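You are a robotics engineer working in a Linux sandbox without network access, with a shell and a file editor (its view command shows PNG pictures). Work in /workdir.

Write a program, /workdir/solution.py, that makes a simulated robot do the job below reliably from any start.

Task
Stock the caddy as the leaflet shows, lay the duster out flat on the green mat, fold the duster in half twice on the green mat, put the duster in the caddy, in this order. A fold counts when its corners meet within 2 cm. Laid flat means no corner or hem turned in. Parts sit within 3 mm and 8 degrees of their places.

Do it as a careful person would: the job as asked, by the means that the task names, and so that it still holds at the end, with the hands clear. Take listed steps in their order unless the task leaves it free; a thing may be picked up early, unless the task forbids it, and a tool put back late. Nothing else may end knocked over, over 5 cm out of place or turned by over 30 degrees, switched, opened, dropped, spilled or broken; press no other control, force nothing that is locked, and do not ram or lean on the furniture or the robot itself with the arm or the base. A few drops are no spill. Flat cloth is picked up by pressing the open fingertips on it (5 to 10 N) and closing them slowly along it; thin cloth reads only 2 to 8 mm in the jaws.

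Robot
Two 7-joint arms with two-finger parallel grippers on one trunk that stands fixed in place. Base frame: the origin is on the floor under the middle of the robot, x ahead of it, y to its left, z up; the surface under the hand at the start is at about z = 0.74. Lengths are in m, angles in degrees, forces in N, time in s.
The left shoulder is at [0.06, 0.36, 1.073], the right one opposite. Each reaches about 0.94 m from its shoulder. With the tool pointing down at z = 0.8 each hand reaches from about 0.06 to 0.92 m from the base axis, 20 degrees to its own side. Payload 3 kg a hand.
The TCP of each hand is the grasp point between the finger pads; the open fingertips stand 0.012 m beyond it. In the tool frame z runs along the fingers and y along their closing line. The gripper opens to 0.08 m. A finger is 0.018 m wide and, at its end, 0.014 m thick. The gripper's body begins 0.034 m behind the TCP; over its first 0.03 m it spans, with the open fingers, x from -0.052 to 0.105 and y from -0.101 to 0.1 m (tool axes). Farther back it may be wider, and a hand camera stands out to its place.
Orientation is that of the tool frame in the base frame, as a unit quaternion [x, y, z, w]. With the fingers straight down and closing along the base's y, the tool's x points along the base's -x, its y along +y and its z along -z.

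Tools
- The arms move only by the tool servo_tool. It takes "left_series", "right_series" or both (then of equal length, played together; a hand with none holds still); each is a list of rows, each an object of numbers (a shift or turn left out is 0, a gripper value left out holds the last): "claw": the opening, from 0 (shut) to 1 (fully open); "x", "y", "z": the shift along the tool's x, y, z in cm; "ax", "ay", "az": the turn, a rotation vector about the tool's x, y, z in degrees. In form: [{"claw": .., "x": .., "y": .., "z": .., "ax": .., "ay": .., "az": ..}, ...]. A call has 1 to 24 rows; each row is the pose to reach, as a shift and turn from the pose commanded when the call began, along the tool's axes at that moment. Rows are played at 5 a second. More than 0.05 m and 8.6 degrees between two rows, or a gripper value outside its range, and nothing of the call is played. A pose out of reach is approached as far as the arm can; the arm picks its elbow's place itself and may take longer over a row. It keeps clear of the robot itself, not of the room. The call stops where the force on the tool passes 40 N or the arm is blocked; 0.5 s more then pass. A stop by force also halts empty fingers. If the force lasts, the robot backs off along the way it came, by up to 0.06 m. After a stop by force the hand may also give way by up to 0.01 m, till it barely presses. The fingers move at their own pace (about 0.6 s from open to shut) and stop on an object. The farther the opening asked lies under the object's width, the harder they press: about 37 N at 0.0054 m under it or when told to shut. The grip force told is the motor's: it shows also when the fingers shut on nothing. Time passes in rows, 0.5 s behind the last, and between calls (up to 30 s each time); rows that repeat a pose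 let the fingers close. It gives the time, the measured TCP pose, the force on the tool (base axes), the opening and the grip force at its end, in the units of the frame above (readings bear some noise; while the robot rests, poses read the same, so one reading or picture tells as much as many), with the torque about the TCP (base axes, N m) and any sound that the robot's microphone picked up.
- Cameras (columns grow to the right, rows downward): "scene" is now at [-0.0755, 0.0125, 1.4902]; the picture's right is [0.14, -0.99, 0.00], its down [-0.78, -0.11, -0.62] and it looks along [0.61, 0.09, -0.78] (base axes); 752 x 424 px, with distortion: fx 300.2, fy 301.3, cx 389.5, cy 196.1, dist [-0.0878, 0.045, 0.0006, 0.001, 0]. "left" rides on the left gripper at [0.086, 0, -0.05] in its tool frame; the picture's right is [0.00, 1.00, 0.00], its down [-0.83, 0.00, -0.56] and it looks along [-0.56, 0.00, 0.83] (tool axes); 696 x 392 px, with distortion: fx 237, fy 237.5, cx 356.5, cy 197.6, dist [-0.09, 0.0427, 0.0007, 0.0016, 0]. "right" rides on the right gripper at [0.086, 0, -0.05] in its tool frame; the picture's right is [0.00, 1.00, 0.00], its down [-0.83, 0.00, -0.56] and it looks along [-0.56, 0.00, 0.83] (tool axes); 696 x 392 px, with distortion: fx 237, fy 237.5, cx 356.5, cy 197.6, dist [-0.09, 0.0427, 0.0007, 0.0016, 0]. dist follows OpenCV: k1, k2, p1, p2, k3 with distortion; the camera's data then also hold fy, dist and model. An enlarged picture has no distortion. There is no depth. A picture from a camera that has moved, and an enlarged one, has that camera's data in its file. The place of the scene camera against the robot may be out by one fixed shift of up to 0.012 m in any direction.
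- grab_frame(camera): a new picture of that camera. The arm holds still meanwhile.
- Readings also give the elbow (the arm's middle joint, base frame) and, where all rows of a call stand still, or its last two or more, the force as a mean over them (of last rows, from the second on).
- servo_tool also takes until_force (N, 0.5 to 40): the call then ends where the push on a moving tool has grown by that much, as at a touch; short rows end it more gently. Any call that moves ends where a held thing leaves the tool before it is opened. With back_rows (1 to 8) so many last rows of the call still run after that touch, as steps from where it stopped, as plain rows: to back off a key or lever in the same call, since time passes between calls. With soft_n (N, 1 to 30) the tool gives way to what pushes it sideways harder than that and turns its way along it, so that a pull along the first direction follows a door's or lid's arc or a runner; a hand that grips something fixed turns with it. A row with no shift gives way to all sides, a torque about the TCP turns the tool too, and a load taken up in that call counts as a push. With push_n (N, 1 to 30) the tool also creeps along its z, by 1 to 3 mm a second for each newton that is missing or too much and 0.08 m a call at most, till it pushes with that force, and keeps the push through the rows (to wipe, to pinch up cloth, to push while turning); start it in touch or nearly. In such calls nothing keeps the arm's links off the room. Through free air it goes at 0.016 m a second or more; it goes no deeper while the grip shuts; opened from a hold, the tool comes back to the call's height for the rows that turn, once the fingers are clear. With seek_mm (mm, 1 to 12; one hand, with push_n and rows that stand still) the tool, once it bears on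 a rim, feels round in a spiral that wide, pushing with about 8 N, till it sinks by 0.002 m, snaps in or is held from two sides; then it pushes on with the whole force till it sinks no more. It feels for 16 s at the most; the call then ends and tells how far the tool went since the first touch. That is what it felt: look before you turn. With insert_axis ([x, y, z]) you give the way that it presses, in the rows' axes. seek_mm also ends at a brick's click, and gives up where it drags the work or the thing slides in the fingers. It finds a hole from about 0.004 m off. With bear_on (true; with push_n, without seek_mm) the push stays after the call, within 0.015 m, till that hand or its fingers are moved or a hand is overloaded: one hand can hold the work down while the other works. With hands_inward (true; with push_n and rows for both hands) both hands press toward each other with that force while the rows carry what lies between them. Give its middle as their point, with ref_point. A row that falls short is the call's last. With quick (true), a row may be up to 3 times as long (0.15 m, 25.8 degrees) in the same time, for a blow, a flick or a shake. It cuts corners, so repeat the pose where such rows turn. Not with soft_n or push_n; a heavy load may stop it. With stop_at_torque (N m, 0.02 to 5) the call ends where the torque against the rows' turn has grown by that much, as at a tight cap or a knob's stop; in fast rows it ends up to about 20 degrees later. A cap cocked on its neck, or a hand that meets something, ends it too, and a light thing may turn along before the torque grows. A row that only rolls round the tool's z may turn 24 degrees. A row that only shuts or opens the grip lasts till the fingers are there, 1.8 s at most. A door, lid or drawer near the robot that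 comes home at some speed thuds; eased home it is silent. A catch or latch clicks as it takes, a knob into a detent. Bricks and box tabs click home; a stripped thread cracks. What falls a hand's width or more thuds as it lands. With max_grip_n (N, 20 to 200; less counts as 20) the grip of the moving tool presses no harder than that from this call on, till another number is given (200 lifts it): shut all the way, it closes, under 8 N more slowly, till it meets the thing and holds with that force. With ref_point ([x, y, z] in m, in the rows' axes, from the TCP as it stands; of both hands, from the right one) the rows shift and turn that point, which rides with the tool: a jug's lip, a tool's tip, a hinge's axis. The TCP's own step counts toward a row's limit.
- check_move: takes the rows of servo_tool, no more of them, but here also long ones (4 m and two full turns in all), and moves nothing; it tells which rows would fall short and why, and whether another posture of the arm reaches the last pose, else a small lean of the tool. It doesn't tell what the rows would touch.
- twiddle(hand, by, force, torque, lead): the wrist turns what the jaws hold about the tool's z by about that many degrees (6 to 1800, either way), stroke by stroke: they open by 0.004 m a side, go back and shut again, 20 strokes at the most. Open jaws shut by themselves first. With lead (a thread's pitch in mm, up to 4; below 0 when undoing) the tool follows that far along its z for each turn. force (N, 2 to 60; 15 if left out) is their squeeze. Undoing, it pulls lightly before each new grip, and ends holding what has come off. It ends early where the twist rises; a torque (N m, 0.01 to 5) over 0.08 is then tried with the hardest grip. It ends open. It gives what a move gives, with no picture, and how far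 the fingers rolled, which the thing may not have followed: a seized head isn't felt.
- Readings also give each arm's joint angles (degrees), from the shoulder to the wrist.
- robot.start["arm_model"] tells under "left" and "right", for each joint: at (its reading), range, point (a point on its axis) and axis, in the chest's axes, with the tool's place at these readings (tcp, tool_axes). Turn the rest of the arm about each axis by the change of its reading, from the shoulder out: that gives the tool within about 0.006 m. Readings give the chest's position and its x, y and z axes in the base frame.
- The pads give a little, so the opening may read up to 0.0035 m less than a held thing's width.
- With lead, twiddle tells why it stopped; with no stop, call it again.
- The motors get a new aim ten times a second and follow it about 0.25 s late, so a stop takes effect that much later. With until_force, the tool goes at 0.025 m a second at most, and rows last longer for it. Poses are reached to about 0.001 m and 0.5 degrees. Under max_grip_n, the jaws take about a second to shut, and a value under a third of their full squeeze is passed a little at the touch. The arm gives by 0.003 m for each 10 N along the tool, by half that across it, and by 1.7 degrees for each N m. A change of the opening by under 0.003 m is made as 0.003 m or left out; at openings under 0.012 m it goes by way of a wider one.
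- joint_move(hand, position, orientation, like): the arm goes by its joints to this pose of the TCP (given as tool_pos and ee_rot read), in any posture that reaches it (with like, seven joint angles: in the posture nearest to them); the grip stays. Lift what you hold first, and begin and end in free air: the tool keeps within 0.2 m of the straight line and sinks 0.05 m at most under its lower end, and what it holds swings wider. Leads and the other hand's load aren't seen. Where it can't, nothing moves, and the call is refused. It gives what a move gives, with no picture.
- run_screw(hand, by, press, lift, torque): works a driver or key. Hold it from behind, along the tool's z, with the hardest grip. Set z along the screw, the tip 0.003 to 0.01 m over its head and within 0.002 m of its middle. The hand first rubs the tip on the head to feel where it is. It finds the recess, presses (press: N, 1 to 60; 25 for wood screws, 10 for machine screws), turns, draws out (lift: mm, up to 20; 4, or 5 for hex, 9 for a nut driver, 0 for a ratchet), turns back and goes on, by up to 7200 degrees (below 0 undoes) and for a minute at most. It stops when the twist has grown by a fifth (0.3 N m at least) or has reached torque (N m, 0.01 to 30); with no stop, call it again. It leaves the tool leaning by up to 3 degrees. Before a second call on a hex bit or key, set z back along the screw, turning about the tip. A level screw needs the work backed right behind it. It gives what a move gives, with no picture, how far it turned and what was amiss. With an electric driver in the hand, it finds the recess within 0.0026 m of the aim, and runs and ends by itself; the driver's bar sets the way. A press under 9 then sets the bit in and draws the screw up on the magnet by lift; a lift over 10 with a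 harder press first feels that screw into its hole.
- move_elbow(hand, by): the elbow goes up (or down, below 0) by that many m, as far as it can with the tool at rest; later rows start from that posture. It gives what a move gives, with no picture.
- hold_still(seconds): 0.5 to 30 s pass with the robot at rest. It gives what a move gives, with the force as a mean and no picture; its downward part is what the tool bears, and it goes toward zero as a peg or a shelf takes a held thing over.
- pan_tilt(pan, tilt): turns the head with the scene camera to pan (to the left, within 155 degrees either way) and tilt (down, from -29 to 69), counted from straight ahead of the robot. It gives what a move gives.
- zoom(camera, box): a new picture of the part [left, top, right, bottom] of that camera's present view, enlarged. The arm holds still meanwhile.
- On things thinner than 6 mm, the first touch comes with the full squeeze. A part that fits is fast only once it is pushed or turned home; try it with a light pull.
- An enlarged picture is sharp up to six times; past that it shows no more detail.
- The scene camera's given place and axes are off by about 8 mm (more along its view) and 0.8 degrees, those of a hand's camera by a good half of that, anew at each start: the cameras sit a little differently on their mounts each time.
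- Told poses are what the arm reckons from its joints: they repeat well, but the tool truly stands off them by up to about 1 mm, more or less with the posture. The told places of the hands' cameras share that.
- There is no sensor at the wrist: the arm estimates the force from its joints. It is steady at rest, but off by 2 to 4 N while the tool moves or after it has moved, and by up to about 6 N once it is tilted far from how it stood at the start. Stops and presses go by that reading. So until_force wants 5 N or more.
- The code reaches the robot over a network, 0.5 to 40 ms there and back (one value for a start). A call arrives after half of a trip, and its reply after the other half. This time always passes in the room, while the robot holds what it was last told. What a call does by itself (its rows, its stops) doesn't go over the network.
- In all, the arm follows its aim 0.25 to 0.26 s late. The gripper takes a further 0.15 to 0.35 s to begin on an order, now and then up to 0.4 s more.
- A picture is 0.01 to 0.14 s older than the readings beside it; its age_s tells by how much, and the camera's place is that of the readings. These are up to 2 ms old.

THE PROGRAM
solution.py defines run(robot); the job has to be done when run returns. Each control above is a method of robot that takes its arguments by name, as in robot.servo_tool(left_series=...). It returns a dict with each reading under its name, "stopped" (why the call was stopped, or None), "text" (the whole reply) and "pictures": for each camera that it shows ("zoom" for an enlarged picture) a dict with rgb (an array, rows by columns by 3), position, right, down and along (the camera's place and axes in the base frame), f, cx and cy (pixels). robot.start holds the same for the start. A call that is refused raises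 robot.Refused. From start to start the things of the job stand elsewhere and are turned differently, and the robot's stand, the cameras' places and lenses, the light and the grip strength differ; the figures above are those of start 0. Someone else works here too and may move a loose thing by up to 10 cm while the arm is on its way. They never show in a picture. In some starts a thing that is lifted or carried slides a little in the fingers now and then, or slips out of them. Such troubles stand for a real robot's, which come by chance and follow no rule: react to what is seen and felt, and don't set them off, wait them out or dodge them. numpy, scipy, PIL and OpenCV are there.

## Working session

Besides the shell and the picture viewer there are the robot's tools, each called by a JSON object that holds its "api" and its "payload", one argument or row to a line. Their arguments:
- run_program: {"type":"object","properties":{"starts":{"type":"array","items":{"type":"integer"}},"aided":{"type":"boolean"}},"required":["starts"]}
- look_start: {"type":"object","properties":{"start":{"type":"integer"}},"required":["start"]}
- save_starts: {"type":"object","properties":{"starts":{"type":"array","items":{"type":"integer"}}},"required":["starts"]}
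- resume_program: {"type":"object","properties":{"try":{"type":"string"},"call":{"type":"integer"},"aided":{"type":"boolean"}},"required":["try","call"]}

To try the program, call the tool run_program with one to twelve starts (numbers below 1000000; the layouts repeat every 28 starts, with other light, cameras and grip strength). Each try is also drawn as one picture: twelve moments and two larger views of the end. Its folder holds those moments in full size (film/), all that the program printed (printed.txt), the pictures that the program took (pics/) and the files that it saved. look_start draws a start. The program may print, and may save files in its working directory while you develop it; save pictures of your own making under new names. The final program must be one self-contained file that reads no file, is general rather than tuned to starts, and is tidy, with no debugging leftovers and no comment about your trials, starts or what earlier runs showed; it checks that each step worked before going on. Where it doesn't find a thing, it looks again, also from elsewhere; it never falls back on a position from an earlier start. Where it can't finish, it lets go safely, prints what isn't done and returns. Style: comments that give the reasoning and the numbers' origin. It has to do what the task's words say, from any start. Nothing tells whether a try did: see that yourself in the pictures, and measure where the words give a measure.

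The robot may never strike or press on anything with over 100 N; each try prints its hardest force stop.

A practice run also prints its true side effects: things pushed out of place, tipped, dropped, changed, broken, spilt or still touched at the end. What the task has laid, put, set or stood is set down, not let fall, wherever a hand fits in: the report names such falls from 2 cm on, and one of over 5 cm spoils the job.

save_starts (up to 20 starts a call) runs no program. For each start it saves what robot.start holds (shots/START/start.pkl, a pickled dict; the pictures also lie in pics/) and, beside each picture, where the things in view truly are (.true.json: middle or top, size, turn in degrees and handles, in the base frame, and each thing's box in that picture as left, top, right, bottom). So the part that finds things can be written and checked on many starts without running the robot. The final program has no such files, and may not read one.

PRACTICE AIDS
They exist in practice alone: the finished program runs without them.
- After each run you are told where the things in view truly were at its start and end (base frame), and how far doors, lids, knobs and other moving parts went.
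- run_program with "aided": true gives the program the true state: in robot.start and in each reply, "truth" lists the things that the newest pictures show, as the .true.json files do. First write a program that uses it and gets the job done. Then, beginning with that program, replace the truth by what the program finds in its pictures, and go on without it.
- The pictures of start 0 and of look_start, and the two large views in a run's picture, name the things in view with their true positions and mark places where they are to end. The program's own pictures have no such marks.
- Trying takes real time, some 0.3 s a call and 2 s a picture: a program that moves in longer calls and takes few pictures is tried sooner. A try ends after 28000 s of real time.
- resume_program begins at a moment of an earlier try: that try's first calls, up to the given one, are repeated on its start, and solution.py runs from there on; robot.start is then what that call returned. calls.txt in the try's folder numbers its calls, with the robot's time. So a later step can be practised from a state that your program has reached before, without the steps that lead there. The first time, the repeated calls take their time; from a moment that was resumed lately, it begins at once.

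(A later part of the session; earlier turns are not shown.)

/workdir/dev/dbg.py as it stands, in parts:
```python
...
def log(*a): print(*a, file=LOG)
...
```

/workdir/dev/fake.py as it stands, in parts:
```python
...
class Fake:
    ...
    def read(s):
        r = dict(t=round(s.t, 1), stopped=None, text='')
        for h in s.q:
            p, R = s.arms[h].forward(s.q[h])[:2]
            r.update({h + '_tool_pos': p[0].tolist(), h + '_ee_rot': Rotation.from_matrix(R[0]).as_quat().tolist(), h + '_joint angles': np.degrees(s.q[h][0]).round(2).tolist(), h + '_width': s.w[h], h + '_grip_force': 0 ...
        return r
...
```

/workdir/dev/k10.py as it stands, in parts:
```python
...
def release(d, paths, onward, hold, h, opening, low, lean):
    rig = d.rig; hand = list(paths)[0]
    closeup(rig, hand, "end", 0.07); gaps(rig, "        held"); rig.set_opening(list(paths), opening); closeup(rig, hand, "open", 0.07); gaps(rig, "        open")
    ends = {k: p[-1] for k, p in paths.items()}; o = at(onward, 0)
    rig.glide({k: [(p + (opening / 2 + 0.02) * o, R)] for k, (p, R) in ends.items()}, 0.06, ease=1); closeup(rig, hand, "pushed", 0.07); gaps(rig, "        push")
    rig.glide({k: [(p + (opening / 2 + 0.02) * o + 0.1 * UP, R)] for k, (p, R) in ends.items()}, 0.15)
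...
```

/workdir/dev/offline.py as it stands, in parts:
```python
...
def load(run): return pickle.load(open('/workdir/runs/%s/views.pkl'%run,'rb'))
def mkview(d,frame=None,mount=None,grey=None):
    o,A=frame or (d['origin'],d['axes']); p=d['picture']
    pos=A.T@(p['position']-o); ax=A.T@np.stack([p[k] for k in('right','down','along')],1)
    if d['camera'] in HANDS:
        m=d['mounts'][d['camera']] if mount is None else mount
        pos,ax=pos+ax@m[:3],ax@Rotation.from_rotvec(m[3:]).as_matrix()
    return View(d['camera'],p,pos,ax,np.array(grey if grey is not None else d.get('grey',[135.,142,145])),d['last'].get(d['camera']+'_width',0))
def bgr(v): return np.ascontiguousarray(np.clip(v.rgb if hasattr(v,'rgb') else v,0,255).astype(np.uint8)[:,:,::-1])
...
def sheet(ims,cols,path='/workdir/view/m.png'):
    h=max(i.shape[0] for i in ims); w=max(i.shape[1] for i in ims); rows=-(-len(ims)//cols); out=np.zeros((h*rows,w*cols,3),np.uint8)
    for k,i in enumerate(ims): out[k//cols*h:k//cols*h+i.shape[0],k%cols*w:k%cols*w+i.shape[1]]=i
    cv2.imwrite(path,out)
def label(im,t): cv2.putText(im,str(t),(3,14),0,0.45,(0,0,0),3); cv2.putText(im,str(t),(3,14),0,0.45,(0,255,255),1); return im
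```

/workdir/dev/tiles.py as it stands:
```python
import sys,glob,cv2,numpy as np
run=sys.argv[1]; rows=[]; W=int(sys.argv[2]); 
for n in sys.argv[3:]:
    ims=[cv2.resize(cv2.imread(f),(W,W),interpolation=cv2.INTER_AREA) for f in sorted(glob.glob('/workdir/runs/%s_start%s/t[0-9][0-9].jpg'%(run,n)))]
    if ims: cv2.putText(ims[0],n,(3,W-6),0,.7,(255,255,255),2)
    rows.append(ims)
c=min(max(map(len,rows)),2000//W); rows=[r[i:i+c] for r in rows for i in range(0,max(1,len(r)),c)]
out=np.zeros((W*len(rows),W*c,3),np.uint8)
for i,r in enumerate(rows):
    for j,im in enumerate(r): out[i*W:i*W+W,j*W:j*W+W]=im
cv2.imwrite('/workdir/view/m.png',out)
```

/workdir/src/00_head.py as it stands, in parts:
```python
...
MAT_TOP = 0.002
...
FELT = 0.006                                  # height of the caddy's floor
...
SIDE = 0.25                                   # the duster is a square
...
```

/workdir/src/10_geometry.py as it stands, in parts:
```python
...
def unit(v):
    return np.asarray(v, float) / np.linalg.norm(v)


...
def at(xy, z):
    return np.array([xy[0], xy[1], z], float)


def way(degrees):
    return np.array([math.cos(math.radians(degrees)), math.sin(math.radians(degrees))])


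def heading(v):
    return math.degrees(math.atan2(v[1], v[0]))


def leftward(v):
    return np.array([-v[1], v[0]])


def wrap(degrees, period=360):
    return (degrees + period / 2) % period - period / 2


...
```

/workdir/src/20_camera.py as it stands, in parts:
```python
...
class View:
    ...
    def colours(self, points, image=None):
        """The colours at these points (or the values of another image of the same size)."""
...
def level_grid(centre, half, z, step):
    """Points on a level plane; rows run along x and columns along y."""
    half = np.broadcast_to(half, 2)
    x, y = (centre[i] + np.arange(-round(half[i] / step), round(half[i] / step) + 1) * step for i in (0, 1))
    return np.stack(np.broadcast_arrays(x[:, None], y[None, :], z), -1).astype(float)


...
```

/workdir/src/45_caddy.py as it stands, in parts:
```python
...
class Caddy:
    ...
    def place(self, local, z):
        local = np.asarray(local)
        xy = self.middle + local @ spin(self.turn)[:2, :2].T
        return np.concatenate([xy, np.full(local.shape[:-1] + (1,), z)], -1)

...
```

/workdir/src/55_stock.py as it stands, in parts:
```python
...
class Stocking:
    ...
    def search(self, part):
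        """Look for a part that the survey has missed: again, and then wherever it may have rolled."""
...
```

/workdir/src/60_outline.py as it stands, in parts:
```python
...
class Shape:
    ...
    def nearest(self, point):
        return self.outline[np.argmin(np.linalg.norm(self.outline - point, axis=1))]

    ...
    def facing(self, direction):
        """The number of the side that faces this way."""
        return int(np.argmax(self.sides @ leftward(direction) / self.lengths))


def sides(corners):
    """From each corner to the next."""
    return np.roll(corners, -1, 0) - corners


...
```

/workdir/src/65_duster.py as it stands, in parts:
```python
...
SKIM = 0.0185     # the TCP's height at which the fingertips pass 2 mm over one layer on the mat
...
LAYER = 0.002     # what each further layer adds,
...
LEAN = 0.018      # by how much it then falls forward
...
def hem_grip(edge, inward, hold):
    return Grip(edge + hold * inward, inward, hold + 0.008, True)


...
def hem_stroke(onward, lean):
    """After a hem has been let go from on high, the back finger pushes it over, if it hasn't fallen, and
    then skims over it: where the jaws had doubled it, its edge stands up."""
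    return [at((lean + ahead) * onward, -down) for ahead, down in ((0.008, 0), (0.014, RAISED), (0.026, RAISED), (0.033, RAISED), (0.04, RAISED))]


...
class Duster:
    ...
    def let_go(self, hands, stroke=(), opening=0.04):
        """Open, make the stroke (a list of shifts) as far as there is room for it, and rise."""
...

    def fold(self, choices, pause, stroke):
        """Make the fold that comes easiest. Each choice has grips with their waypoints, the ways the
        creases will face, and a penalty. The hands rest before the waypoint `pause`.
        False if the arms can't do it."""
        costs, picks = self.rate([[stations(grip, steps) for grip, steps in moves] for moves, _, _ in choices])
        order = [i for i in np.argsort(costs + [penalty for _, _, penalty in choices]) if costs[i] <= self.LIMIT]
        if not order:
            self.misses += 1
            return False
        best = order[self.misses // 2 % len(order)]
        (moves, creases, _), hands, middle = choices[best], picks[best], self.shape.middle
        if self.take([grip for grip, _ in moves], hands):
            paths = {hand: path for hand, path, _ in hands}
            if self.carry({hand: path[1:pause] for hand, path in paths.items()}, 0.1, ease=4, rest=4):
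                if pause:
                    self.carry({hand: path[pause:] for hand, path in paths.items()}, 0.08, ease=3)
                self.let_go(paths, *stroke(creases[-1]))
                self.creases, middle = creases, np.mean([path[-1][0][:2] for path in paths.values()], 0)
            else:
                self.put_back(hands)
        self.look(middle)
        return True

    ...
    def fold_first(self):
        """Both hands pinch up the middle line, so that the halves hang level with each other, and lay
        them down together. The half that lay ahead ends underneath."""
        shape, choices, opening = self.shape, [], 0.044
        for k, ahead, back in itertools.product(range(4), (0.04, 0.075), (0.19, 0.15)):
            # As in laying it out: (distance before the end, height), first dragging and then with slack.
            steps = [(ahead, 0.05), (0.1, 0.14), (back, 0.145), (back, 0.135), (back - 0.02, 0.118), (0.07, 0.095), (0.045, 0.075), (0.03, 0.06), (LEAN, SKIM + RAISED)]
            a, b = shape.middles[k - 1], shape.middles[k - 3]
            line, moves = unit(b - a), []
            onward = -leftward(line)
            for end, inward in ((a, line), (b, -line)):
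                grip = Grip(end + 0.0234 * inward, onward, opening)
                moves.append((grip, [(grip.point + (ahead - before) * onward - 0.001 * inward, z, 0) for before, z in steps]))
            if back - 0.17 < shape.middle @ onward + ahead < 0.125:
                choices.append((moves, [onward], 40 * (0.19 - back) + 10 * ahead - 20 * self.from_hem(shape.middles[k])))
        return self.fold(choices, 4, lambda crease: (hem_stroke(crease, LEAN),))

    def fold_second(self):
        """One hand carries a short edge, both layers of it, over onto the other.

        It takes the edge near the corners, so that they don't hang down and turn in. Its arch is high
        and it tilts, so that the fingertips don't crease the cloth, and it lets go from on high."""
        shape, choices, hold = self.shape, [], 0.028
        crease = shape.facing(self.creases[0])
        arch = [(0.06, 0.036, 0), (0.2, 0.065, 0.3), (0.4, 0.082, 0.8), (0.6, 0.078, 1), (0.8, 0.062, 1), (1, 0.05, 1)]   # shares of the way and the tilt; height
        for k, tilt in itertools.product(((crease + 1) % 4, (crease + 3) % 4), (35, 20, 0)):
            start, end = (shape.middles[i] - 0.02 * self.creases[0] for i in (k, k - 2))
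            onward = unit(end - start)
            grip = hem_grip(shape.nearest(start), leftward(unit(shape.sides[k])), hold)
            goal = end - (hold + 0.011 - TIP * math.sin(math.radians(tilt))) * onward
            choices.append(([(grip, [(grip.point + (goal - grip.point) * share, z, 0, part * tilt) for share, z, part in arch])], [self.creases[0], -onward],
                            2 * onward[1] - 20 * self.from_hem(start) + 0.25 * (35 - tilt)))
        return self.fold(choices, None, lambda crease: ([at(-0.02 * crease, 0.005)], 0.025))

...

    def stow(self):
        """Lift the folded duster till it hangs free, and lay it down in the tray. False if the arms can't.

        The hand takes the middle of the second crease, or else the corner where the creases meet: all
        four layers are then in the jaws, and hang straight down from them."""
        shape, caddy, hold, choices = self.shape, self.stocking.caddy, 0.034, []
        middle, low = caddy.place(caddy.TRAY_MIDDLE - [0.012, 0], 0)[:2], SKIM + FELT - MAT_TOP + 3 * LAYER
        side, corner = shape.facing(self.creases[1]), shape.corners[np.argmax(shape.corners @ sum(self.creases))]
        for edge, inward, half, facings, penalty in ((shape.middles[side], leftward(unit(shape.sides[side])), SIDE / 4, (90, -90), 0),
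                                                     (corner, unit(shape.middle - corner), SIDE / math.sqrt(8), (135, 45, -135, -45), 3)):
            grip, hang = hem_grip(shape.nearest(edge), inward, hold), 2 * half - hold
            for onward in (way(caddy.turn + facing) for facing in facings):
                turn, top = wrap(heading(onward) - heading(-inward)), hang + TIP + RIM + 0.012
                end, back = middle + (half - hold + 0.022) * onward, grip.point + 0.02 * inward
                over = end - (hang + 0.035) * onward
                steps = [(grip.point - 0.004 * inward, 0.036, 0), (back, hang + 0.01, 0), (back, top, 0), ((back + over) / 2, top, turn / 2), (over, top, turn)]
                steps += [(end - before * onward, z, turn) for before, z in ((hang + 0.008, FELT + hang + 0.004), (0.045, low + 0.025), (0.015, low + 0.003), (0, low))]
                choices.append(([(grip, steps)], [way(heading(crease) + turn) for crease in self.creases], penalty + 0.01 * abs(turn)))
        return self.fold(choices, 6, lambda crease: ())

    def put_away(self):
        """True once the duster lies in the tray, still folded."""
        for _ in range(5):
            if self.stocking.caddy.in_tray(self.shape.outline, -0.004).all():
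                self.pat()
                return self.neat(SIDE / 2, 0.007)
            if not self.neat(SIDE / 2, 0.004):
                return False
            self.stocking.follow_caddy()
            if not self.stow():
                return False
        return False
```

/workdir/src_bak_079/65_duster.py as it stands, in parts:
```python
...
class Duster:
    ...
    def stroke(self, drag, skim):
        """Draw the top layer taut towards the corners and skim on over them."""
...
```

```bash
cd /workdir && cp -r src src_bak_084 && python3 - <<'EOF'
import re
p='src/65_duster.py'; s=open(p).read()
i=s.index('    def stow(self):'); j=s.index('    def put_away(self):')
s=s[:i]+'''    def stow(self):
        """Take the folded duster by the middle of a folded edge and draw it over the rim into the tray.
        Hung free, its layers would fan out; trailing behind the hand, they keep their places.
        False if the arms can't."""
        shape, caddy, hold, choices = self.shape, self.stocking.caddy, 0.034, []
        onward, low, top = way(caddy.turn + 90), SKIM + FELT - MAT_TOP + 3 * LAYER, 0.085
        end = caddy.place(caddy.TRAY_MIDDLE - [0.015, 0], 0)[:2] + (SIDE / 4 - hold + LEAN) * onward
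        for crease, penalty in zip(self.creases, (0.6, 0)):
            k = shape.facing(crease)
            inward = leftward(unit(shape.sides[k]))
            grip = hem_grip(shape.nearest(shape.middles[k]), inward, hold)
            # A Bezier curve that leaves the way the edge faces and meets the rim squarely.
            knots = np.array([grip.point, grip.point - 0.06 * inward, end - 0.2 * onward, end - 0.13 * onward])
            steps, turn = [(grip.point - 0.004 * inward, 0.032, 0)], 0
            for t in (0.2, 0.4, 0.6, 0.8, 1):
                xy = [(1 - t) ** 3, 3 * t * (1 - t) ** 2, 3 * t * t * (1 - t), t ** 3] @ knots
                lead = [(1 - t) ** 2, 2 * t * (1 - t), t * t] @ np.diff(knots, axis=0)
                turn += wrap(heading(lead) - heading(-inward) - turn)
                steps.append((xy, top if (end - xy) @ onward < 0.24 else 0.038, turn))
            steps += [(end - before * onward, z, turn) for before, z in ((0.09, top - 0.005), (0.03, low + 0.008), (0, low))]
            choices.append(([(grip, steps)], [way(heading(each) + turn) for each in self.creases], penalty - 2 * crease @ onward))
        return self.fold(choices, 0.07)

'''+s[j:]
s=s.replace('''    def fold(self, choices, pause, stroke):
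        """Make the fold that comes easiest. Each choice has grips with their waypoints, the ways the
        creases will face, and a penalty. The hands rest before the waypoint `pause`.
        False if the arms can't do it."""''','''    def fold(self, choices, speed, pause=None, release=lambda crease: ()):
        """Make the fold that comes easiest. Each choice has grips with their waypoints, the ways the
        creases will face, and a penalty. The hands rest before the waypoint `pause`, and `release`
        tells how they let go. False if the arms can't do it."""''')
s=s.replace("for hand, path in paths.items()}, 0.1, ease=4, rest=4):\n                if pause:","for hand, path in paths.items()}, speed, ease=4, rest=4):\n                if pause:")
s=s.replace("self.let_go(paths, *stroke(creases[-1]))","self.let_go(paths, *release(creases[-1]))")
s=s.replace("return self.fold(choices, 4, lambda crease: (hem_stroke(crease, LEAN),))","return self.fold(choices, 0.1, 4, lambda crease: (hem_stroke(crease, LEAN),))")
s=s.replace("return self.fold(choices, None, lambda crease: ([at(-0.02 * crease, 0.005)], 0.025))","return self.fold(choices, 0.1, None, lambda crease: ([at(-0.02 * crease, 0.005)], 0.025))")
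open(p,'w').write(s)
EOF
for r in 080 081 082 084; do for d in runs/${r}_start*; do echo "== $d"; grep -h "RESULT\|^FLAT" $d/log.txt | cut -c1-170 | head -12; done; done 2>/dev/null | head -230
```

```text
== runs/080_start10
FLAT 360
RESULT fold2 gap 29 (20) (0,0,z3) (-14,-13,z3) (3,-17,z3) (-9,-12,z27) area 0.262 [131, 137, 130, 119] [2, 11, 1, 3]
RESULT   skim gap 36 (34) (0,0,z3) (-14,-14,z3) (2,-16,z3) (-8,-33,z15) area 0.274 [128, 131, 131, 134] [5, 3, 1, 3]
RESULT   press[0.028, 0.006] gap 34 (33) (0,0,z3) (-14,-14,z3) (1,-14,z5) (-8,-31,z11) area 0.276 [128, 132, 131, 135] [6, 4, 1, 3]
RESULT stow gap 32 (32) (0,0,z6) (0,-7,z7) (11,-30,z7) (-2,-13,z21) area 0.300 [131, 142, 132, 148] [10, 8, 2, 6]
RESULT   skim gap 32 (32) (0,0,z6) (0,-7,z7) (11,-30,z7) (-2,-14,z18) area 0.300 [132, 142, 131, 147] [11, 8, 1, 5]
RESULT   press[0.028, 0.006] gap 31 (31) (0,0,z6) (0,-7,z7) (10,-30,z7) (-2,-15,z15) area 0.300 [134, 141, 130, 148] [13, 8, 1, 4]
RESULT NOT NEAT (0.125, 0.01) area 0.300 [134. 141. 130. 148.]
== runs/080_start12
FLAT 315
RESULT NOT NEAT (0.25,) area 0.542 [124. 267. 135. 262.]
RESULT fold2 gap 22 (21) (0,0,z3) (0,-17,z4) (2,-4,z19) (18,-9,z5) area 0.271 [125, 136, 144, 121] [6, 1, 12, 2]
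RESULT   skim gap 23 (20) (0,0,z3) (0,-17,z4) (0,-4,z19) (17,-10,z4) area 0.270 [128, 134, 143, 122] [6, 2, 11, 3]
RESULT   press[0.004, 0] gap 27 (27) (0,0,z3) (0,-17,z3) (5,-3,z16) (17,-20,z4) area 0.273 [130, 136, 142, 121] [7, 5, 11, 3]
RESULT NOT NEAT (0.125,) area 0.273 [130. 136. 142. 121.]
RESULT stow gap 24 (24) (0,0,z7) (0,-19,z7) (5,-1,z21) (14,-18,z10) area 0.263 [133, 136, 136, 116] [6, 6, 13, 1]
RESULT   skim gap 24 (24) (0,0,z7) (0,-19,z7) (3,-2,z23) (14,-18,z10) area 0.264 [133, 138, 136, 116] [5, 6, 14, 1]
RESULT   press[0.004, 0] gap 25 (25) (0,0,z7) (0,-19,z7) (6,0,z16) (15,-19,z10) area 0.268 [135, 138, 136, 117] [5, 7, 13, 1]
== runs/080_start13
== runs/080_start14
FLAT 339
RESULT fold2 gap 19 (12) (0,0,z3) (0,5,z3) (-6,-4,z7) (-3,-2,z20) area 0.271 [131, 135, 131, 127] [2, 7, 1, 3]
RESULT   skim gap 14 (14) (0,0,z3) (0,5,z4) (-7,-7,z4) (-5,-5,z12) area 0.273 [131, 134, 130, 128] [1, 7, 1, 3]
RESULT   press[0.024, 0] gap 15 (15) (0,0,z3) (0,5,z4) (-6,-8,z5) (-5,-5,z10) area 0.273 [131, 134, 130, 128] [1, 7, 1, 3]
RESULT stow gap 41 (41) (0,0,z7) (1,15,z7) (11,-24,z10) (13,-20,z14) area 0.286 [145, 129, 129, 136] [16, 3, 2, 2]
RESULT   skim gap 41 (41) (0,0,z7) (1,15,z7) (11,-24,z10) (13,-20,z14) area 0.288 [147, 130, 128, 137] [17, 3, 1, 0]
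RESULT   press[0.024, 0] gap 41 (41) (0,0,z7) (0,15,z7) (11,-24,z9) (13,-21,z13) area 0.288 [145, 129, 129, 137] [15, 2, 2, 1]
== runs/080_start16
FLAT 293
RESULT fold2 gap 14 (8) (0,0,z3) (0,2,z3) (0,5,z4) (0,8,z15) area 0.265 [130, 129, 128, 127] [0, 2, 3, 1]
RESULT   skim gap 10 (8) (0,0,z3) (0,2,z3) (-2,4,z4) (-1,7,z10) area 0.265 [130, 129, 128, 127] [1, 2, 4, 1]
RESULT   press[0.004, 0] gap 8 (8) (0,0,z3) (0,2,z3) (-2,4,z3) (-1,7,z7) area 0.264 [130, 129, 128, 127] [1, 2, 4, 1]
RESULT stow gap 18 (18) (0,0,z8) (7,-3,z8) (-2,7,z8) (-5,11,z12) area 0.269 [134, 131, 126, 127] [1, 7, 1, 2]
RESULT   skim gap 18 (18) (0,0,z8) (7,-3,z8) (-2,7,z8) (-5,11,z12) area 0.272 [134, 132, 126, 128] [1, 7, 1, 3]
RESULT   press[0.004, 0] gap 18 (18) (0,0,z7) (7,-3,z8) (-2,7,z7) (-5,11,z11) area 0.272 [134, 132, 127, 128] [1, 7, 0, 3]
== runs/080_start17
== runs/080_start18
== runs/080_start21
FLAT 351
RESULT fold2 gap 21 (14) (0,0,z3) (-2,2,z7) (-2,4,z14) (-2,14,z19) area 0.265 [131, 128, 130, 126] [2, 4, 4, 0]
RESULT   skim gap 17 (12) (0,0,z3) (-2,2,z6) (-2,4,z14) (-3,11,z15) area 0.266 [131, 128, 130, 126] [2, 4, 3, 1]
RESULT   press[0.028, 0.006] gap 15 (13) (0,0,z3) (-1,3,z5) (-2,5,z11) (-1,13,z9) area 0.266 [132, 128, 130, 126] [2, 5, 3, 1]
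RESULT stow gap 13 (11) (0,0,z7) (0,0,z9) (-3,6,z16) (-2,10,z15) area 0.272 [133, 131, 131, 129] [2, 6, 4, 3]
RESULT   skim gap 13 (11) (0,0,z7) (0,0,z9) (-3,6,z16) (-2,10,z15) area 0.272 [133, 131, 129, 129] [2, 6, 3, 2]
RESULT   press[0.028, 0.006] gap 13 (12) (0,0,z7) (0,0,z9) (-4,5,z14) (-1,11,z13) area 0.272 [133, 131, 130, 129] [2, 6, 3, 2]
== runs/080_start22
== runs/080_start25
FLAT 385
RESULT fold2 gap 26 (10) (0,0,z3) (0,-3,z12) (-4,0,z22) (-5,6,z28) area 0.270 [135, 129, 129, 128] [4, 7, 1, 3]
RESULT   skim gap 18 (7) (0,0,z3) (0,-3,z9) (-5,0,z18) (-7,0,z20) area 0.271 [136, 128, 129, 128] [2, 7, 1, 2]
RESULT   press[0.024, 0] gap 14 (7) (0,0,z3) (0,-2,z7) (-6,0,z14) (-7,1,z15) area 0.271 [136, 129, 129, 128] [2, 7, 1, 2]
RESULT stow gap 19 (15) (0,0,z7) (0,-1,z13) (-4,1,z20) (-10,9,z20) area 0.279 [142, 128, 127, 131] [5, 3, 1, 3]
RESULT   skim gap 18 (14) (0,0,z7) (0,-1,z13) (-4,1,z20) (-10,8,z20) area 0.279 [141, 130, 127, 131] [6, 3, 0, 3]
RESULT   press[0.024, 0] gap 18 (14) (0,0,z7) (0,-1,z12) (-4,1,z19) (-10,8,z20) area 0.280 [142, 130, 127, 131] [6, 3, 0, 3]
== runs/080_start6
== runs/080_start8
FLAT 465
RESULT NOT NEAT (0.25,) area 0.527 [128. 253. 128. 266.]
RESULT fold2 gap 195 (195) (0,0,z3) (0,17,z14) (10,8,z15) (-31,193,z4) area 0.368 [148, 143, 136, 223] [7, 21, 5, 3]
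RESULT   skim gap 195 (195) (0,0,z3) (0,16,z14) (11,6,z13) (-31,193,z4) area 0.363 [148, 136, 140, 221] [7, 21, 9, 3]
RESULT   press[0.004, 0] gap 195 (195) (0,0,z3) (1,19,z11) (10,6,z10) (-31,193,z4) area 0.364 [148, 137, 139, 221] [8, 20, 8, 2]
RESULT NOT NEAT (0.125,) area 0.364 [148. 137. 139. 221.]
RESULT NOT NEAT (0.125, 0.004) area 0.364 [148. 137. 139. 221.]
RESULT stow gap 142 (140) (0,0,z29) (9,4,z27) (12,-11,z32) (31,127,z8) area 0.351 [139, 160, 126, 182] [3, 14, 7, 5]
RESULT NOT NEAT (0.125, 0.004) area 0.351 [139. 160. 126. 182.]
== runs/081_start28
FLAT 324
== runs/081_start30
== runs/081_start31
FLAT 224
RESULT fold2 gap 36 (29) (0,0,z6) (0,-1,z8) (-7,-7,z9) (-1,21,z31) area 0.269 [133, 132, 128, 127] [1, 12, 1, 2]
RESULT   skim gap 10 (10) (0,0,z6) (0,-1,z8) (-7,-7,z9) (-6,-7,z11) area 0.270 [133, 130, 128, 128] [2, 9, 1, 2]
RESULT   press[0.012, 0] gap 10 (10) (0,0,z6) (-1,-1,z8) (-7,-7,z8) (-6,-7,z11) area 0.270 [133, 131, 128, 128] [2, 9, 1, 2]
RESULT TRIAL 1 0.034 4 turn 15
RESULT stow gap 12 (12) (0,0,z4) (-6,5,z7) (-10,5,z8) (-9,5,z10) area 0.232 [135, 113, 125, 107] [3, 6, 1, 3]
RESULT TRIAL 1 -0.03 0 turn -1
RESULT stow gap 72 (72) (0,0,z11) (-61,-20,z8) (-69,4,z3) (-71,5,z6) area 0.206 [152, 97, 118, 96] [8, 6, 2, 4]
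RESULT TRIAL 2 0.034 4 turn -1
RESULT stow gap 57 (57) (0,0,z15) (-32,19,z8) (-45,34,z14) (-45,32,z17) area 0.224 [117, 127, 138, 113] [13, 19, 12, 17]
RESULT TRIAL 1 0.034 1.5 turn -2
RESULT stow gap 76 (76) (0,0,z15) (-56,42,z6) (-59,42,z8) (-61,45,z10) area 0.231 [96, 119, 155, 123] [10, 15, 12, 16]
== runs/081_start34
== runs/081_start36
FLAT 204
RESULT fold2 gap 32 (25) (0,0,z2) (-1,-6,z3) (-7,10,z3) (-4,18,z24) area 0.268 [134, 128, 127, 130] [7, 1, 2, 1]
RESULT   skim gap 22 (18) (0,0,z2) (-1,-7,z3) (-7,9,z3) (-5,8,z18) area 0.268 [133, 128, 127, 129] [7, 1, 1, 0]
RESULT   press[0.012, 0] gap 22 (18) (0,0,z2) (-1,-7,z3) (-8,9,z3) (-7,9,z16) area 0.269 [134, 128, 127, 130] [7, 1, 2, 1]
RESULT TRIAL 2 0.034 4 turn 12
RESULT stow gap 27 (25) (0,0,z2) (9,-3,z3) (4,14,z7) (9,21,z15) area 0.260 [134, 123, 125, 131] [6, 7, 7, 2]
RESULT TRIAL 1 0.034 4 turn 0
RESULT stow gap 20 (15) (0,0,z3) (-2,1,z3) (-3,14,z6) (0,15,z17) area 0.243 [129, 122, 125, 113] [1, 4, 2, 1]
RESULT TRIAL 1 -0.03 0 turn 1
RESULT stow gap 61 (60) (0,0,z2) (1,-16,z3) (37,-28,z3) (-18,-6,z12) area 0.222 [128, 142, 153, 74] [1, 20, 11, 15]
RESULT TRIAL 2 0.034 1.5 turn 4
RESULT stow gap 144 (143) (0,0,z3) (7,-38,z2) (11,-91,z2) (-48,37,z24) area 0.208 [137, 63, 106, 171] [15, 11, 4, 2]
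== runs/081_start38
FLAT 162
RESULT fold2 gap 23 (9) (0,0,z3) (-4,1,z8) (-5,3,z16) (-2,8,z25) area 0.270 [134, 130, 130, 128] [5, 7, 1, 2]
RESULT   skim gap 17 (6) (0,0,z3) (-4,1,z8) (-5,3,z16) (-4,3,z20) area 0.269 [134, 128, 130, 128] [5, 7, 1, 3]
RESULT   press[0.012, 0] gap 14 (6) (0,0,z4) (-4,1,z7) (-6,2,z13) (-4,3,z17) area 0.271 [134, 129, 130, 128] [3, 6, 1, 2]
RESULT TRIAL 1 0.034 1.5 turn 8
RESULT stow gap 20 (10) (0,0,z3) (-1,-6,z4) (-8,-6,z13) (-7,-6,z21) area 0.265 [139, 126, 129, 122] [2, 12, 2, 2]
RESULT TRIAL 2 0.034 1.5 turn -2
RESULT stow gap 25 (13) (0,0,z4) (3,-8,z7) (11,-7,z19) (7,-8,z27) area 0.266 [131, 127, 127, 132] [4, 3, 2, 2]
RESULT TRIAL 1 0.034 4 turn -1
RESULT stow gap 29 (29) (0,0,z4) (0,-4,z11) (15,-2,z20) (-3,20,z20) area 0.259 [137, 120, 122, 131] [8, 3, 2, 4]
RESULT TRIAL 2 0.034 4 turn -5
RESULT stow gap 36 (33) (0,0,z5) (12,-8,z11) (23,-11,z12) (4,15,z26) area 0.257 [131, 127, 118, 139] [14, 4, 8, 5]
== runs/081_start40
FLAT 203
RESULT fold2 gap 21 (11) (0,0,z4) (-1,1,z4) (-3,5,z12) (-3,10,z22) area 0.268 [135, 130, 127, 126] [6, 3, 1, 1]
RESULT   skim gap 17 (9) (0,0,z4) (-1,1,z4) (-4,5,z12) (-5,8,z18) area 0.268 [136, 130, 126, 126] [5, 4, 1, 0]
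RESULT   press[0.012, 0] gap 14 (8) (0,0,z3) (-1,1,z4) (-5,5,z10) (-5,7,z15) area 0.269 [136, 130, 127, 126] [4, 4, 1, 0]
RESULT TRIAL 1 0.034 1.5 turn 10
RESULT stow gap 15 (11) (0,0,z4) (2,-9,z3) (1,-10,z8) (-2,-11,z14) area 0.262 [136, 124, 125, 126] [2, 5, 2, 1]
RESULT TRIAL 2 0.034 1.5 turn 0
RESULT stow gap 17 (13) (0,0,z5) (6,-12,z4) (3,-11,z10) (-4,-4,z16) area 0.268 [140, 123, 124, 136] [6, 9, 9, 4]
RESULT TRIAL 1 0.034 4 turn 0
RESULT stow gap 29 (29) (0,0,z6) (0,-6,z9) (-2,11,z11) (-9,20,z16) area 0.274 [140, 125, 122, 141] [14, 1, 2, 0]
RESULT TRIAL 2 0.034 4 turn -3
RESULT stow gap 24 (23) (0,0,z11) (11,-7,z8) (17,-4,z13) (11,15,z15) area 0.255 [141, 118, 121, 135] [8, 11, 11, 9]
== runs/081_start41
== runs/081_start42
== runs/081_start44
== runs/081_start49
FLAT 186
RESULT fold2 gap 24 (18) (0,0,z3) (0,0,z4) (0,-6,z4) (-1,11,z21) area 0.273 [131, 131, 130, 132] [2, 6, 1, 2]
RESULT   skim gap 16 (8) (0,0,z3) (0,0,z4) (0,-5,z4) (-2,3,z18) area 0.273 [131, 130, 130, 132] [2, 6, 1, 2]
RESULT   press[0.012, 0] gap 14 (9) (0,0,z3) (0,0,z3) (-4,-7,z3) (0,1,z14) area 0.272 [132, 132, 130, 129] [1, 10, 1, 2]
RESULT TRIAL 1 -0.03 0 turn 11
RESULT TRIAL 1 0.034 1.5 turn 11
RESULT stow gap 16 (10) (0,0,z3) (1,-4,z3) (1,-8,z3) (7,0,z16) area 0.260 [129, 127, 129, 125] [2, 1, 1, 1]
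RESULT TRIAL 2 0.034 1.5 turn 0
RESULT stow gap 18 (11) (0,0,z3) (0,-5,z2) (-1,-7,z3) (-1,3,z17) area 0.263 [134, 124, 126, 131] [5, 8, 2, 3]
RESULT TRIAL 1 0.034 4 turn 0
RESULT stow gap 32 (30) (0,0,z3) (0,-1,z3) (3,-2,z3) (5,27,z15) area 0.262 [131, 124, 124, 133] [6, 2, 1, 1]
RESULT TRIAL 2 0.034 4 turn 2
== runs/081_start53
== runs/082_start56
FLAT 541
RESULT fold2 gap 19 (13) (0,0,z6) (-7,0,z8) (-2,-2,z8) (6,2,z22) area 0.269 [129, 129, 132, 130] [3, 2, 4, 1]
RESULT   pat gap 10 (8) (0,0,z5) (-7,0,z7) (-5,-4,z7) (0,-3,z13) area 0.268 [129, 129, 131, 129] [3, 1, 4, 1]
RESULT stow gap 25 (24) (0,0,z12) (-5,18,z15) (-11,0,z7) (-9,-5,z23) area 0.278 [132, 131, 134, 130] [6, 2, 3, 0]
RESULT   pat gap 27 (27) (0,0,z7) (-10,-10,z11) (-17,-21,z7) (-11,-23,z13) area 0.291 [138, 139, 134, 132] [11, 3, 8, 1]
RESULT NOT NEAT (0.125, 0.007) area 0.291 [138. 139. 134. 132.]
== runs/082_start57
FLAT 370
RESULT fold2 gap 194 (194) (0,0,z8) (-2,5,z6) (12,3,z21) (-25,193,z3) area 0.362 [148, 216, 130, 153] [21, 2, 4, 4]
RESULT   pat gap 198 (198) (0,0,z7) (-2,4,z6) (13,-1,z9) (-25,193,z3) area 0.356 [147, 215, 136, 143] [20, 3, 4, 0]
RESULT NOT NEAT (0.125,) area 0.356 [147. 215. 136. 143.]
FLAT 654
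RESULT fold2 gap 11 (10) (0,0,z8) (-2,0,z10) (-3,-5,z9) (4,1,z13) area 0.266 [128, 134, 128, 127] [2, 7, 1, 2]
RESULT   pat gap 8 (8) (0,0,z4) (-1,0,z6) (-3,-6,z7) (1,-8,z6) area 0.268 [131, 133, 128, 128] [2, 8, 0, 1]
RESULT stow gap 29 (29) (0,0,z13) (-3,-3,z13) (-7,-18,z6) (-15,-25,z11) area 0.234 [114, 126, 129, 121] [8, 7, 3, 12]
RESULT   pat gap 58 (58) (0,0,z9) (3,-11,z7) (-11,-24,z6) (-29,-50,z7) area 0.257 [133, 131, 121, 129] [8, 11, 3, 10]
== runs/082_start58
== runs/082_start59
== runs/082_start61
== runs/082_start63
== runs/082_start65
== runs/082_start67
== runs/082_start70
FLAT 257
RESULT fold2 gap 17 (12) (0,0,z3) (0,12,z4) (-2,4,z3) (0,9,z17) area 0.265 [131, 129, 127, 127] [1, 4, 1, 1]
RESULT   pat gap 12 (12) (0,0,z3) (0,12,z4) (-2,4,z3) (-1,8,z9) area 0.264 [131, 129, 127, 127] [1, 4, 0, 1]
RESULT stow gap 26 (26) (0,0,z7) (-13,22,z7) (-17,17,z7) (-15,4,z17) area 0.247 [135, 125, 128, 111] [5, 8, 7, 3]
RESULT   pat gap 25 (25) (0,0,z7) (-12,22,z7) (-16,17,z7) (-14,3,z16) area 0.250 [135, 126, 129, 112] [5, 9, 8, 3]
== runs/082_start71
FLAT 428
RESULT fold2 gap 29 (21) (0,0,z3) (-2,9,z3) (2,6,z5) (-4,20,z24) area 0.269 [137, 131, 126, 126] [2, 10, 1, 0]
RESULT   pat gap 20 (19) (0,0,z3) (-3,9,z3) (-3,6,z3) (-5,18,z10) area 0.269 [138, 130, 126, 126] [2, 10, 1, 1]
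RESULT stow gap 33 (32) (0,0,z7) (-9,26,z6) (-13,10,z7) (-16,28,z15) area 0.273 [141, 139, 128, 120] [5, 17, 2, 2]
RESULT   pat gap 31 (30) (0,0,z7) (-11,25,z7) (-14,9,z7) (-17,25,z12) area 0.277 [143, 139, 128, 123] [6, 16, 2, 2]
== runs/082_start76
FLAT 274
RESULT fold2 gap 17 (14) (0,0,z3) (-2,0,z4) (0,-14,z3) (2,-10,z17) area 0.268 [127, 131, 129, 131] [4, 3, 0, 1]
RESULT   pat gap 16 (13) (0,0,z3) (-2,0,z4) (0,-13,z3) (0,-12,z14) area 0.267 [128, 131, 129, 131] [4, 3, 1, 1]
RESULT stow gap 30 (26) (0,0,z7) (-4,3,z7) (-3,-9,z7) (4,-22,z21) area 0.272 [129, 128, 130, 135] [7, 5, 1, 0]
RESULT   pat gap 29 (27) (0,0,z7) (-4,3,z7) (-4,-9,z7) (4,-23,z18) area 0.272 [129, 128, 130, 135] [7, 5, 0, 1]
== runs/082_start79
== runs/084_start31
FLAT 319
RESULT sync2 False
RESULT fold2 gap 14 (13) (0,0,z5) (-1,2,z4) (-5,-9,z8) (-1,0,z11) area 0.273 [134, 132, 129, 129] [2, 10, 1, 1]
RESULT   pat gap 16 (15) (0,0,z4) (-2,2,z3) (-6,-10,z3) (5,-1,z9) area 0.272 [133, 132, 130, 128] [2, 8, 1, 2]
RESULT TRIAL open mat sync 0.034 0.0 0 
RESULT      pinch gap 22 w 2.3 (18,-2,z2) (17,-5,z3) (0,0,z4) (0,7,z8) tcp z 17
RESULT      top   gap 209 w 2.3 (86,-67,z13) (90,-61,z17) (0,1,z183) (0,8,z188) tcp z 196
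RESULT      laid  gap 109 w 2.3 (-76,-70,z4) (-74,-67,z3) (0,1,z11) (0,7,z16) tcp z 24
RESULT   open gap 118 (117) (0,0,z4) (0,-3,z4) (-23,-115,z4) (-16,-116,z14) area 0.360 [123, 181, 133, 176] [9, 5, 0, 4]
RESULT   pat gap 128 (128) (0,0,z4) (0,-2,z4) (-29,-125,z3) (-20,-121,z9) area 0.373 [123, 177, 135, 188] [7, 2, 0, 5]
== runs/084_start36
FLAT 197
RESULT sync2 True
RESULT fold2 gap 157 (157) (0,0,z7) (-12,-10,z7) (2,-10,z19) (-34,141,z3) area 0.320 [135, 179, 133, 137] [14, 1, 1, 2]
RESULT   pat gap 155 (154) (0,0,z6) (-12,-10,z6) (0,-12,z12) (-31,139,z2) area 0.318 [134, 178, 136, 136] [14, 1, 8, 3]
RESULT NOT NEAT (0.125,) area 0.318 [134. 178. 136. 136.]
== runs/084_start38
FLAT 146
RESULT sync2 True
RESULT fold2 gap 20 (18) (0,0,z7) (-1,5,z12) (5,8,z19) (6,17,z16) area 0.271 [127, 132, 130, 134] [5, 1, 5, 5]
RESULT   pat gap 12 (12) (0,0,z6) (-2,5,z10) (0,2,z11) (3,11,z8) area 0.267 [127, 131, 130, 131] [6, 1, 4, 4]
RESULT TRIAL crease tray sync 0.034 0.04 0 
RESULT      pinch gap 16 w 4.8 (-102,59,z4) (-100,61,z10) (-103,59,z11) (-87,58,z8) tcp z 16
RESULT      top   gap 67 w 2.6 (17,49,z45) (16,53,z60) (-10,59,z60) (-14,68,z100) tcp z 184
RESULT      laid  gap 33 w 2.6 (-73,46,z8) (-76,55,z10) (-103,53,z7) (-73,66,z16) tcp z 28
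RESULT   crease gap 35 (35) (0,0,z7) (-9,-8,z10) (-7,-34,z8) (-18,-14,z16) area 0.217 [117, 118, 120, 119] [9, 15, 3, 11]
== runs/084_start40
FLAT 222
RESULT sync2 False
RESULT fold2 gap 30 (25) (0,0,z6) (-4,-2,z7) (-12,2,z7) (-4,22,z24) area 0.271 [138, 129, 127, 127] [4, 4, 1, 2]
RESULT   pat gap 17 (12) (0,0,z6) (-3,-2,z7) (-11,1,z5) (-6,9,z18) area 0.270 [137, 129, 128, 126] [3, 4, 1, 2]
RESULT TRIAL crease tray sync 0.034 0.04 0 
RESULT      pinch gap 21 w 2.3 (-93,58,z6) (-95,62,z7) (-86,72,z5) (-76,66,z16) tcp z 16
RESULT      top   gap 50 w 2.3 (2,47,z56) (-6,54,z55) (-26,61,z79) (-31,47,z92) tcp z 184
RESULT      laid  gap 35 w 2.3 (-99,52,z10) (-107,56,z10) (-82,76,z7) (-75,64,z23) tcp z 28
RESULT   crease gap 34 (32) (0,0,z10) (-4,-7,z10) (-22,16,z7) (-12,23,z22) area 0.281 [153, 129, 122, 135] [19, 5, 1, 3]
== runs/084_start49
== runs/084_start53
FLAT 183
RESULT sync2 True
RESULT fold2 gap 22 (18) (0,0,z3) (-5,9,z6) (12,6,z19) (6,12,z15) area 0.271 [137, 130, 130, 127] [8, 9, 2, 4]
RESULT   pat gap 22 (19) (0,0,z3) (-6,9,z6) (12,4,z16) (4,9,z9) area 0.271 [136, 128, 130, 129] [8, 7, 2, 3]
RESULT TRIAL crease mat sync 0.034 0.0 0 
RESULT      pinch gap 20 w 10.5 (-99,60,z3) (-99,62,z4) (-101,44,z15) (-95,53,z9) tcp z 16
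RESULT      top   gap 57 w 10.5 (22,53,z7) (0,64,z21) (-15,53,z34) (-21,58,z44) tcp z 143
RESULT      laid  gap 60 w 10.5 (-49,38,z4) (-105,62,z5) (-95,51,z13) (-91,59,z14) tcp z 24
RESULT   crease gap 60 (60) (0,0,z4) (-21,-55,z4) (-12,-46,z12) (-20,-43,z14) area 0.254 [131, 125, 130, 120] [3, 8, 2, 3]
RESULT TRIAL open mat sync 0.034 0.0 0 
```

```bash
cd /workdir && cat src/60_outline.py && cat dev/seq.py && sed -n 1,30p dev/cv.py dev/fv.py dev/tiles.py
```

```text
# ------------------------------------------------------------------------ seeing the duster

def on_table(points, margin=0.0):
    xy = np.asarray(points)[..., :2]
    return ((xy > TABLE[0] + margin) & (xy < TABLE[1] - margin)).all(-1)


def orange(view, points, caddy):
    """Which of the points show the duster's colour, and which show at all.

    The limit lies halfway between the duster and the mat or table. Wood is nearer to it in hue, so
    the test is stricter on the caddy's walls and on the benches."""
    shades, seen = view.colours(points, view.shades)
    red, green, blue = np.moveaxis(shades, -1, 0)
    wood = ~on_table(points) | caddy.walls(points, 0.012)
    return seen & (red - green > np.where(wood, 0.47, 0.22)) & (green - blue > np.where(wood, 0.3, 0.08)), seen


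# A pointed place of the outline, the way from it into the cloth, and the chance that it is a corner.
Tip = namedtuple("Tip", "point inward chance")


class Shape:
    """The duster as seen from above: its outline, counter-clockwise and with a point every
    millimetre, and the tightest box round it."""

    def __init__(self, outline, whole, view):
        ring = outline if cv2.contourArea(outline.astype(np.float32), True) > 0 else outline[::-1]
        ring = ndimage.gaussian_filter1d(ring, 0.8, axis=0, mode="wrap")
        marks = np.cumsum(np.linalg.norm(ring - np.roll(ring, 1, 0), axis=1))
        self.outline = np.stack([np.interp(np.arange(0, marks[-1], 0.001), marks, ring[:, i], period=marks[-1]) for i in (0, 1)], 1)
        self.whole, self.view = whole, view
        points = self.outline.astype(np.float32) * 1000
        moments = cv2.moments(points)
        self.area = moments["m00"] / 1e6
        self.middle = np.array([moments["m10"], moments["m01"]]) / moments["m00"] / 1000
        box = cv2.boxPoints(cv2.minAreaRect(points)).astype(float) / 1000
        self.box = np.array(sorted(box, key=lambda corner: heading(corner - box.mean(0))))
        self.corners = self.frame()
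        self.sides = sides(self.corners)
        self.middles = self.corners + self.sides / 2
        self.lengths = np.linalg.norm(self.sides, axis=1)
        self.shortfalls = np.array([length(corner - self.nearest(corner)) for corner in self.corners])

    def nearest(self, point):
        return self.outline[np.argmin(np.linalg.norm(self.outline - point, axis=1))]

    def point(self, index):
        return self.outline[index % len(self.outline)]

    def bends(self, reach):
        """By how much the outline turns left at each point, over `reach` mm either way."""
        a, b = self.outline - np.roll(self.outline, reach, 0), np.roll(self.outline, -reach, 0) - self.outline
        return np.degrees(np.arctan2(a[:, 0] * b[:, 1] - a[:, 1] * b[:, 0], (a * b).sum(1)))

    def signs(self, index, held):
        """What speaks for a corner of the duster at this point of the outline."""
        point = self.point(index)
        trailing = lately_held = 0.0
        if held is not None:
            chord = held[-1] - held[0]
            share = np.clip((self.outline - held[0]) @ chord / (chord @ chord + 1e-9), 0, 1)
            depths = np.linalg.norm(self.outline - held[0] - share[:, None] * chord, axis=1)
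            trailing = math.exp((depths[index] - depths.max()) / 0.025)
            lately_held = math.exp(-np.linalg.norm(held - point, axis=1).min() / 0.04)
        far = np.clip((np.linalg.norm(self.outline - point, axis=1).max() - 0.28) / 0.05, 0, 1)
        square = math.exp(-sum(((self.bends(reach)[index] - 88) / 30) ** 2 for reach in (8, 25)) / 2)
        return np.array([1, trailing, lately_held, far, square])

    def tips(self, held):
        bends, tips = self.bends(12), []
        for index in np.flatnonzero((bends > 35) & (bends == ndimage.maximum_filter1d(bends, 25, mode="wrap"))):
            inward = leftward(unit(self.point(index + 22) - self.point(index - 22)))
            tips.append(Tip(self.point(index), inward, 1 / (1 + math.exp(-self.signs(index, held) @ [-2.2, 3.2, 3.0, 1.5, 1.5]))))
        return tips

    def frame(self):
        """Where the straight lines along the four sides meet: the corners as they would lie if none
        of them curled."""
        normals, offsets = [], []
        for corner, side in zip(self.box, sides(self.box)):
            along, inward = (self.outline - corner) @ unit(side), (self.outline - corner) @ leftward(unit(side))
            middle = (np.abs(along / length(side) - 0.5) < 0.33) & (inward < 0.04)
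            slope, start = np.polyfit(along[middle], inward[middle], 1) if middle.sum() > 20 else (0, 0)
            normals.append(leftward(unit(side)) - slope * unit(side))
            offsets.append(normals[-1] @ corner + start)
        return np.array([np.linalg.lstsq([normals[i - 1], normals[i]], [offsets[i - 1], offsets[i]], rcond=None)[0] for i in range(4)])

    def facing(self, direction):
        """The number of the side that faces this way."""
        return int(np.argmax(self.sides @ leftward(direction) / self.lengths))


def sides(corners):
    """From each corner to the next."""
    return np.roll(corners, -1, 0) - corners


def shape_in(view, caddy, middle, half, step):
    """The largest orange patch within `half` of this place, if it is large enough to be the duster."""
    grid = level_grid(middle, half, MAT_TOP + 0.002, step)
    mask, seen = orange(view, grid, caddy)
    patch = next(blobs(ndimage.binary_opening(mask, iterations=2)), None)
    if patch is None or patch.sum() * step ** 2 < 0.004:
        return None
    patch = ndimage.binary_dilation(patch, iterations=3, mask=mask)   # gives the corners their tips back
    outline = max(cv2.findContours(patch.astype(np.uint8), cv2.RETR_EXTERNAL, cv2.CHAIN_APPROX_NONE)[0], key=len)[:, 0]
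    whole = not (patch & ~ndimage.binary_erosion(seen, iterations=2)).any()
    return Shape(grid[outline[:, 1], outline[:, 0], :2], whole, view)


def find_duster(rig, caddy, expected):
    """Look straight down on the duster: where it is expected, and else all over the table."""
    places = [expected, [0.12, 0], [0.3, 0], [0, 0.3], [0, -0.15], [0.2, 0.3]]
    for _ in range(9):
        if not places:
            break
        view = look_from(rig, HANDS, at(places.pop(0), 0), 0.42, opening=FULL_OPENING)
        shape = shape_in(view, caddy, [0.12, 0.1], [0.36, 0.5], 0.003)
        if shape and shape.whole:
            low, high = shape.outline.min(0) - 0.02, shape.outline.max(0) + 0.02
            enlarged = rig.zoom(view, [at(point + 0.02 * unit(point - shape.middle), 0) for point in shape.outline[::5]])
            return shape_in(enlarged, caddy, (low + high) / 2, (high - low) / 2, 0.001) or shape
        if shape:
            places.insert(0, shape.middle)
    raise Unfinished("the duster can't be found")
import sys, re, glob
for run in sys.argv[1:]:
    for d in sorted(glob.glob('runs/%s_start*' % run), key=lambda s: int(s.split('start')[1])):
        try: L = open(d + '/log.txt').read().split('\n')
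        except: continue
        out, plan = [], None
        for l in L:
            m = re.search(r'plan (\d) span ([\d.]+)->([\d.]+) (\w+)', l)
            if m: plan = m.group(4)[0] if not (m.group(4) == 'SQUARE' and float(m.group(3)) < .3) else 'H'
            if 'plan fold' in l: plan = 'F'
            m = re.search(r'take (True|False)', l)
            if m: out.append(plan + ('' if m.group(1) == 'True' else 'x') + ('*' if m.group(1) == 'True' and plan in 'KTS' and max(map(float, re.findall(r"'(?:slide|tip)', ([\d.]+)", l))) > 2.6 else ''))
            m = re.search(r'LOOK area ([\d.]+)', l)
            if m: out.append('%d' % round(100 * float(m.group(1))))
            s = l.strip()
            if s in ('peel', 'smooth', 'iron', 'unroll', 'draw_onto_mat'): out.append(s[:2])
            if l.startswith('FLAT'): break
        t = [l for l in L[:L.index(l) + 1] if 'LOOK' in l]
        if t: print(d[5:], ' '.join(out), 'FLAT' if l.startswith('FLAT') else '--', int(float(t[-1].split()[0]) - float(t[0].split()[0])))
exec(open('/workdir/dev/offline.py').read())
import re,glob
ims=[]
for name in sys.argv[1:]:
    L=open('/workdir/runs/%s/log.txt'%name).read(); k=L[:L.index('\nFLAT')].count('LOOK area')-1
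    d=[d for d in load(name) if 'held' in d][k]; v=mkview(d)
    t=[t for t in d['truth'] if t['name']=='duster'][0]; K=(np.array(t['own_corners'])-d['origin'])@d['axes']
    sh=shape_in(v,Caddy([0.01,0.306],0),K.mean(0)[:2],0.2,0.001)
    for i,k in enumerate(K):
        j=np.argmin(np.linalg.norm(sh.corners-k[:2],axis=1)); c=sh.corners[j]; out=unit(c-sh.middle); A=spin(heading(out)-45); W=200; h=0.035
        g=level_grid([0,0],h,0.004,2*h/W)[:W,:W]; cen=c-0.022*out
        im=bgr(v.colours(g@A.T+at(cen,0))[0][::-1,::-1]).copy()
        px=lambda p:(lambda q:(int((h-q[1])/(2*h)*W),int((h-q[0])/(2*h)*W)))((p[:2]-cen)@A[:2,:2])
        cv2.circle(im,px(k),3,(255,0,0),-1); cv2.circle(im,px(c),3,(0,0,255),-1)
        ims.append(label(im,'%s c%d z%d s%d in%d'%(name[1:3]+'_'+name[9:],i,1000*k[2],1000*sh.shortfalls[j],1000*(c-k[:2])@out)))
sheet(ims,8)
exec(open('/workdir/dev/offline.py').read())
# views from FLAT on: fv.py size count run...
import re
W=int(sys.argv[1]); N=int(sys.argv[2]); ims=[]
for run in sys.argv[3:]:
    L=open('/workdir/runs/%s/log.txt'%run).read(); k=L[:L.index('\nFLAT')].count('LOOK area')-1
    V=[d for d in load(run) if 'held' in d][k:k+N]
    for d in V+[None]*(N-len(V)):
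        if d is None: ims.append(np.zeros((W,W,3),np.uint8)); continue
        t=[t for t in d['truth'] or [] if t['name']=='duster']; v=mkview(d)
        K=(np.array(t[0]['own_corners'])-d['origin'])@d['axes']; c=(np.array(t[0].get('middle') or t[0].get('center') or t[0].get('centre'))-d['origin'])@d['axes']; h=0.17 if t[0]['lies_open']>0.33 else 0.1
        im=bgr(v.colours(level_grid(c[:2],h,0.006,2*h/W))[0][::-1,::-1])[:W,:W].copy()
        for i,k in enumerate(K):
            u=(int((h-(k[1]-c[1]))/(2*h)*W),int((h-(k[0]-c[0]))/(2*h)*W)); cv2.circle(im,u,2,(255,0,0),-1); cv2.putText(im,'%d:%d'%(i,1000*k[2]),(u[0]+3,u[1]-3-9*(i%2)),0,.35,(255,0,0),1)
```

```bash
cd /workdir && cat > dev/pv.py <<'EOF'
exec(open('/workdir/dev/offline.py').read())
# views at RESULT lines matching a word: pv.py word size run...
import re
word=sys.argv[1]; W=int(sys.argv[2]); ims=[]
for run in sys.argv[3:]:
    L=open('/workdir/runs/%s/log.txt'%run).read().split('\n'); V=[d for d in load(run) if 'held' in d]; n=0; done=0
    for l in L:
        if 'LOOK area' in l: n+=1
        if l.startswith('RESULT') and re.search(word,l) and 'gap' in l and not done:
            d=V[n-1]; v=mkview(d); t=[t for t in d['truth'] if t['name']=='duster'][0]; done=1
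            K=(np.array(t['own_corners'])-d['origin'])@d['axes']; c=(np.array(t.get('middle') or t.get('center') or t.get('centre'))-d['origin'])@d['axes']; h=0.085
            im=bgr(v.colours(level_grid(c[:2],h,0.008,2*h/W))[0][::-1,::-1])[:W,:W].copy()
            for i,k in enumerate(K):
                u=(int((h-(k[1]-c[1]))/(2*h)*W),int((h-(k[0]-c[0]))/(2*h)*W)); cv2.circle(im,u,2,(255,0,0),-1)
            ims.append(label(im,run+' '+re.search(r'gap \d+ \(\d+\)',l).group(0)))
sheet(ims,4)
EOF
python3 dev/pv.py ' pat| press' 400 080_start10 080_start12 080_start14 080_start21 081_start36 082_start56 082_start57 082_start71 082_start76 084_start31 084_start40 084_start53
```

```text
(no output)
```

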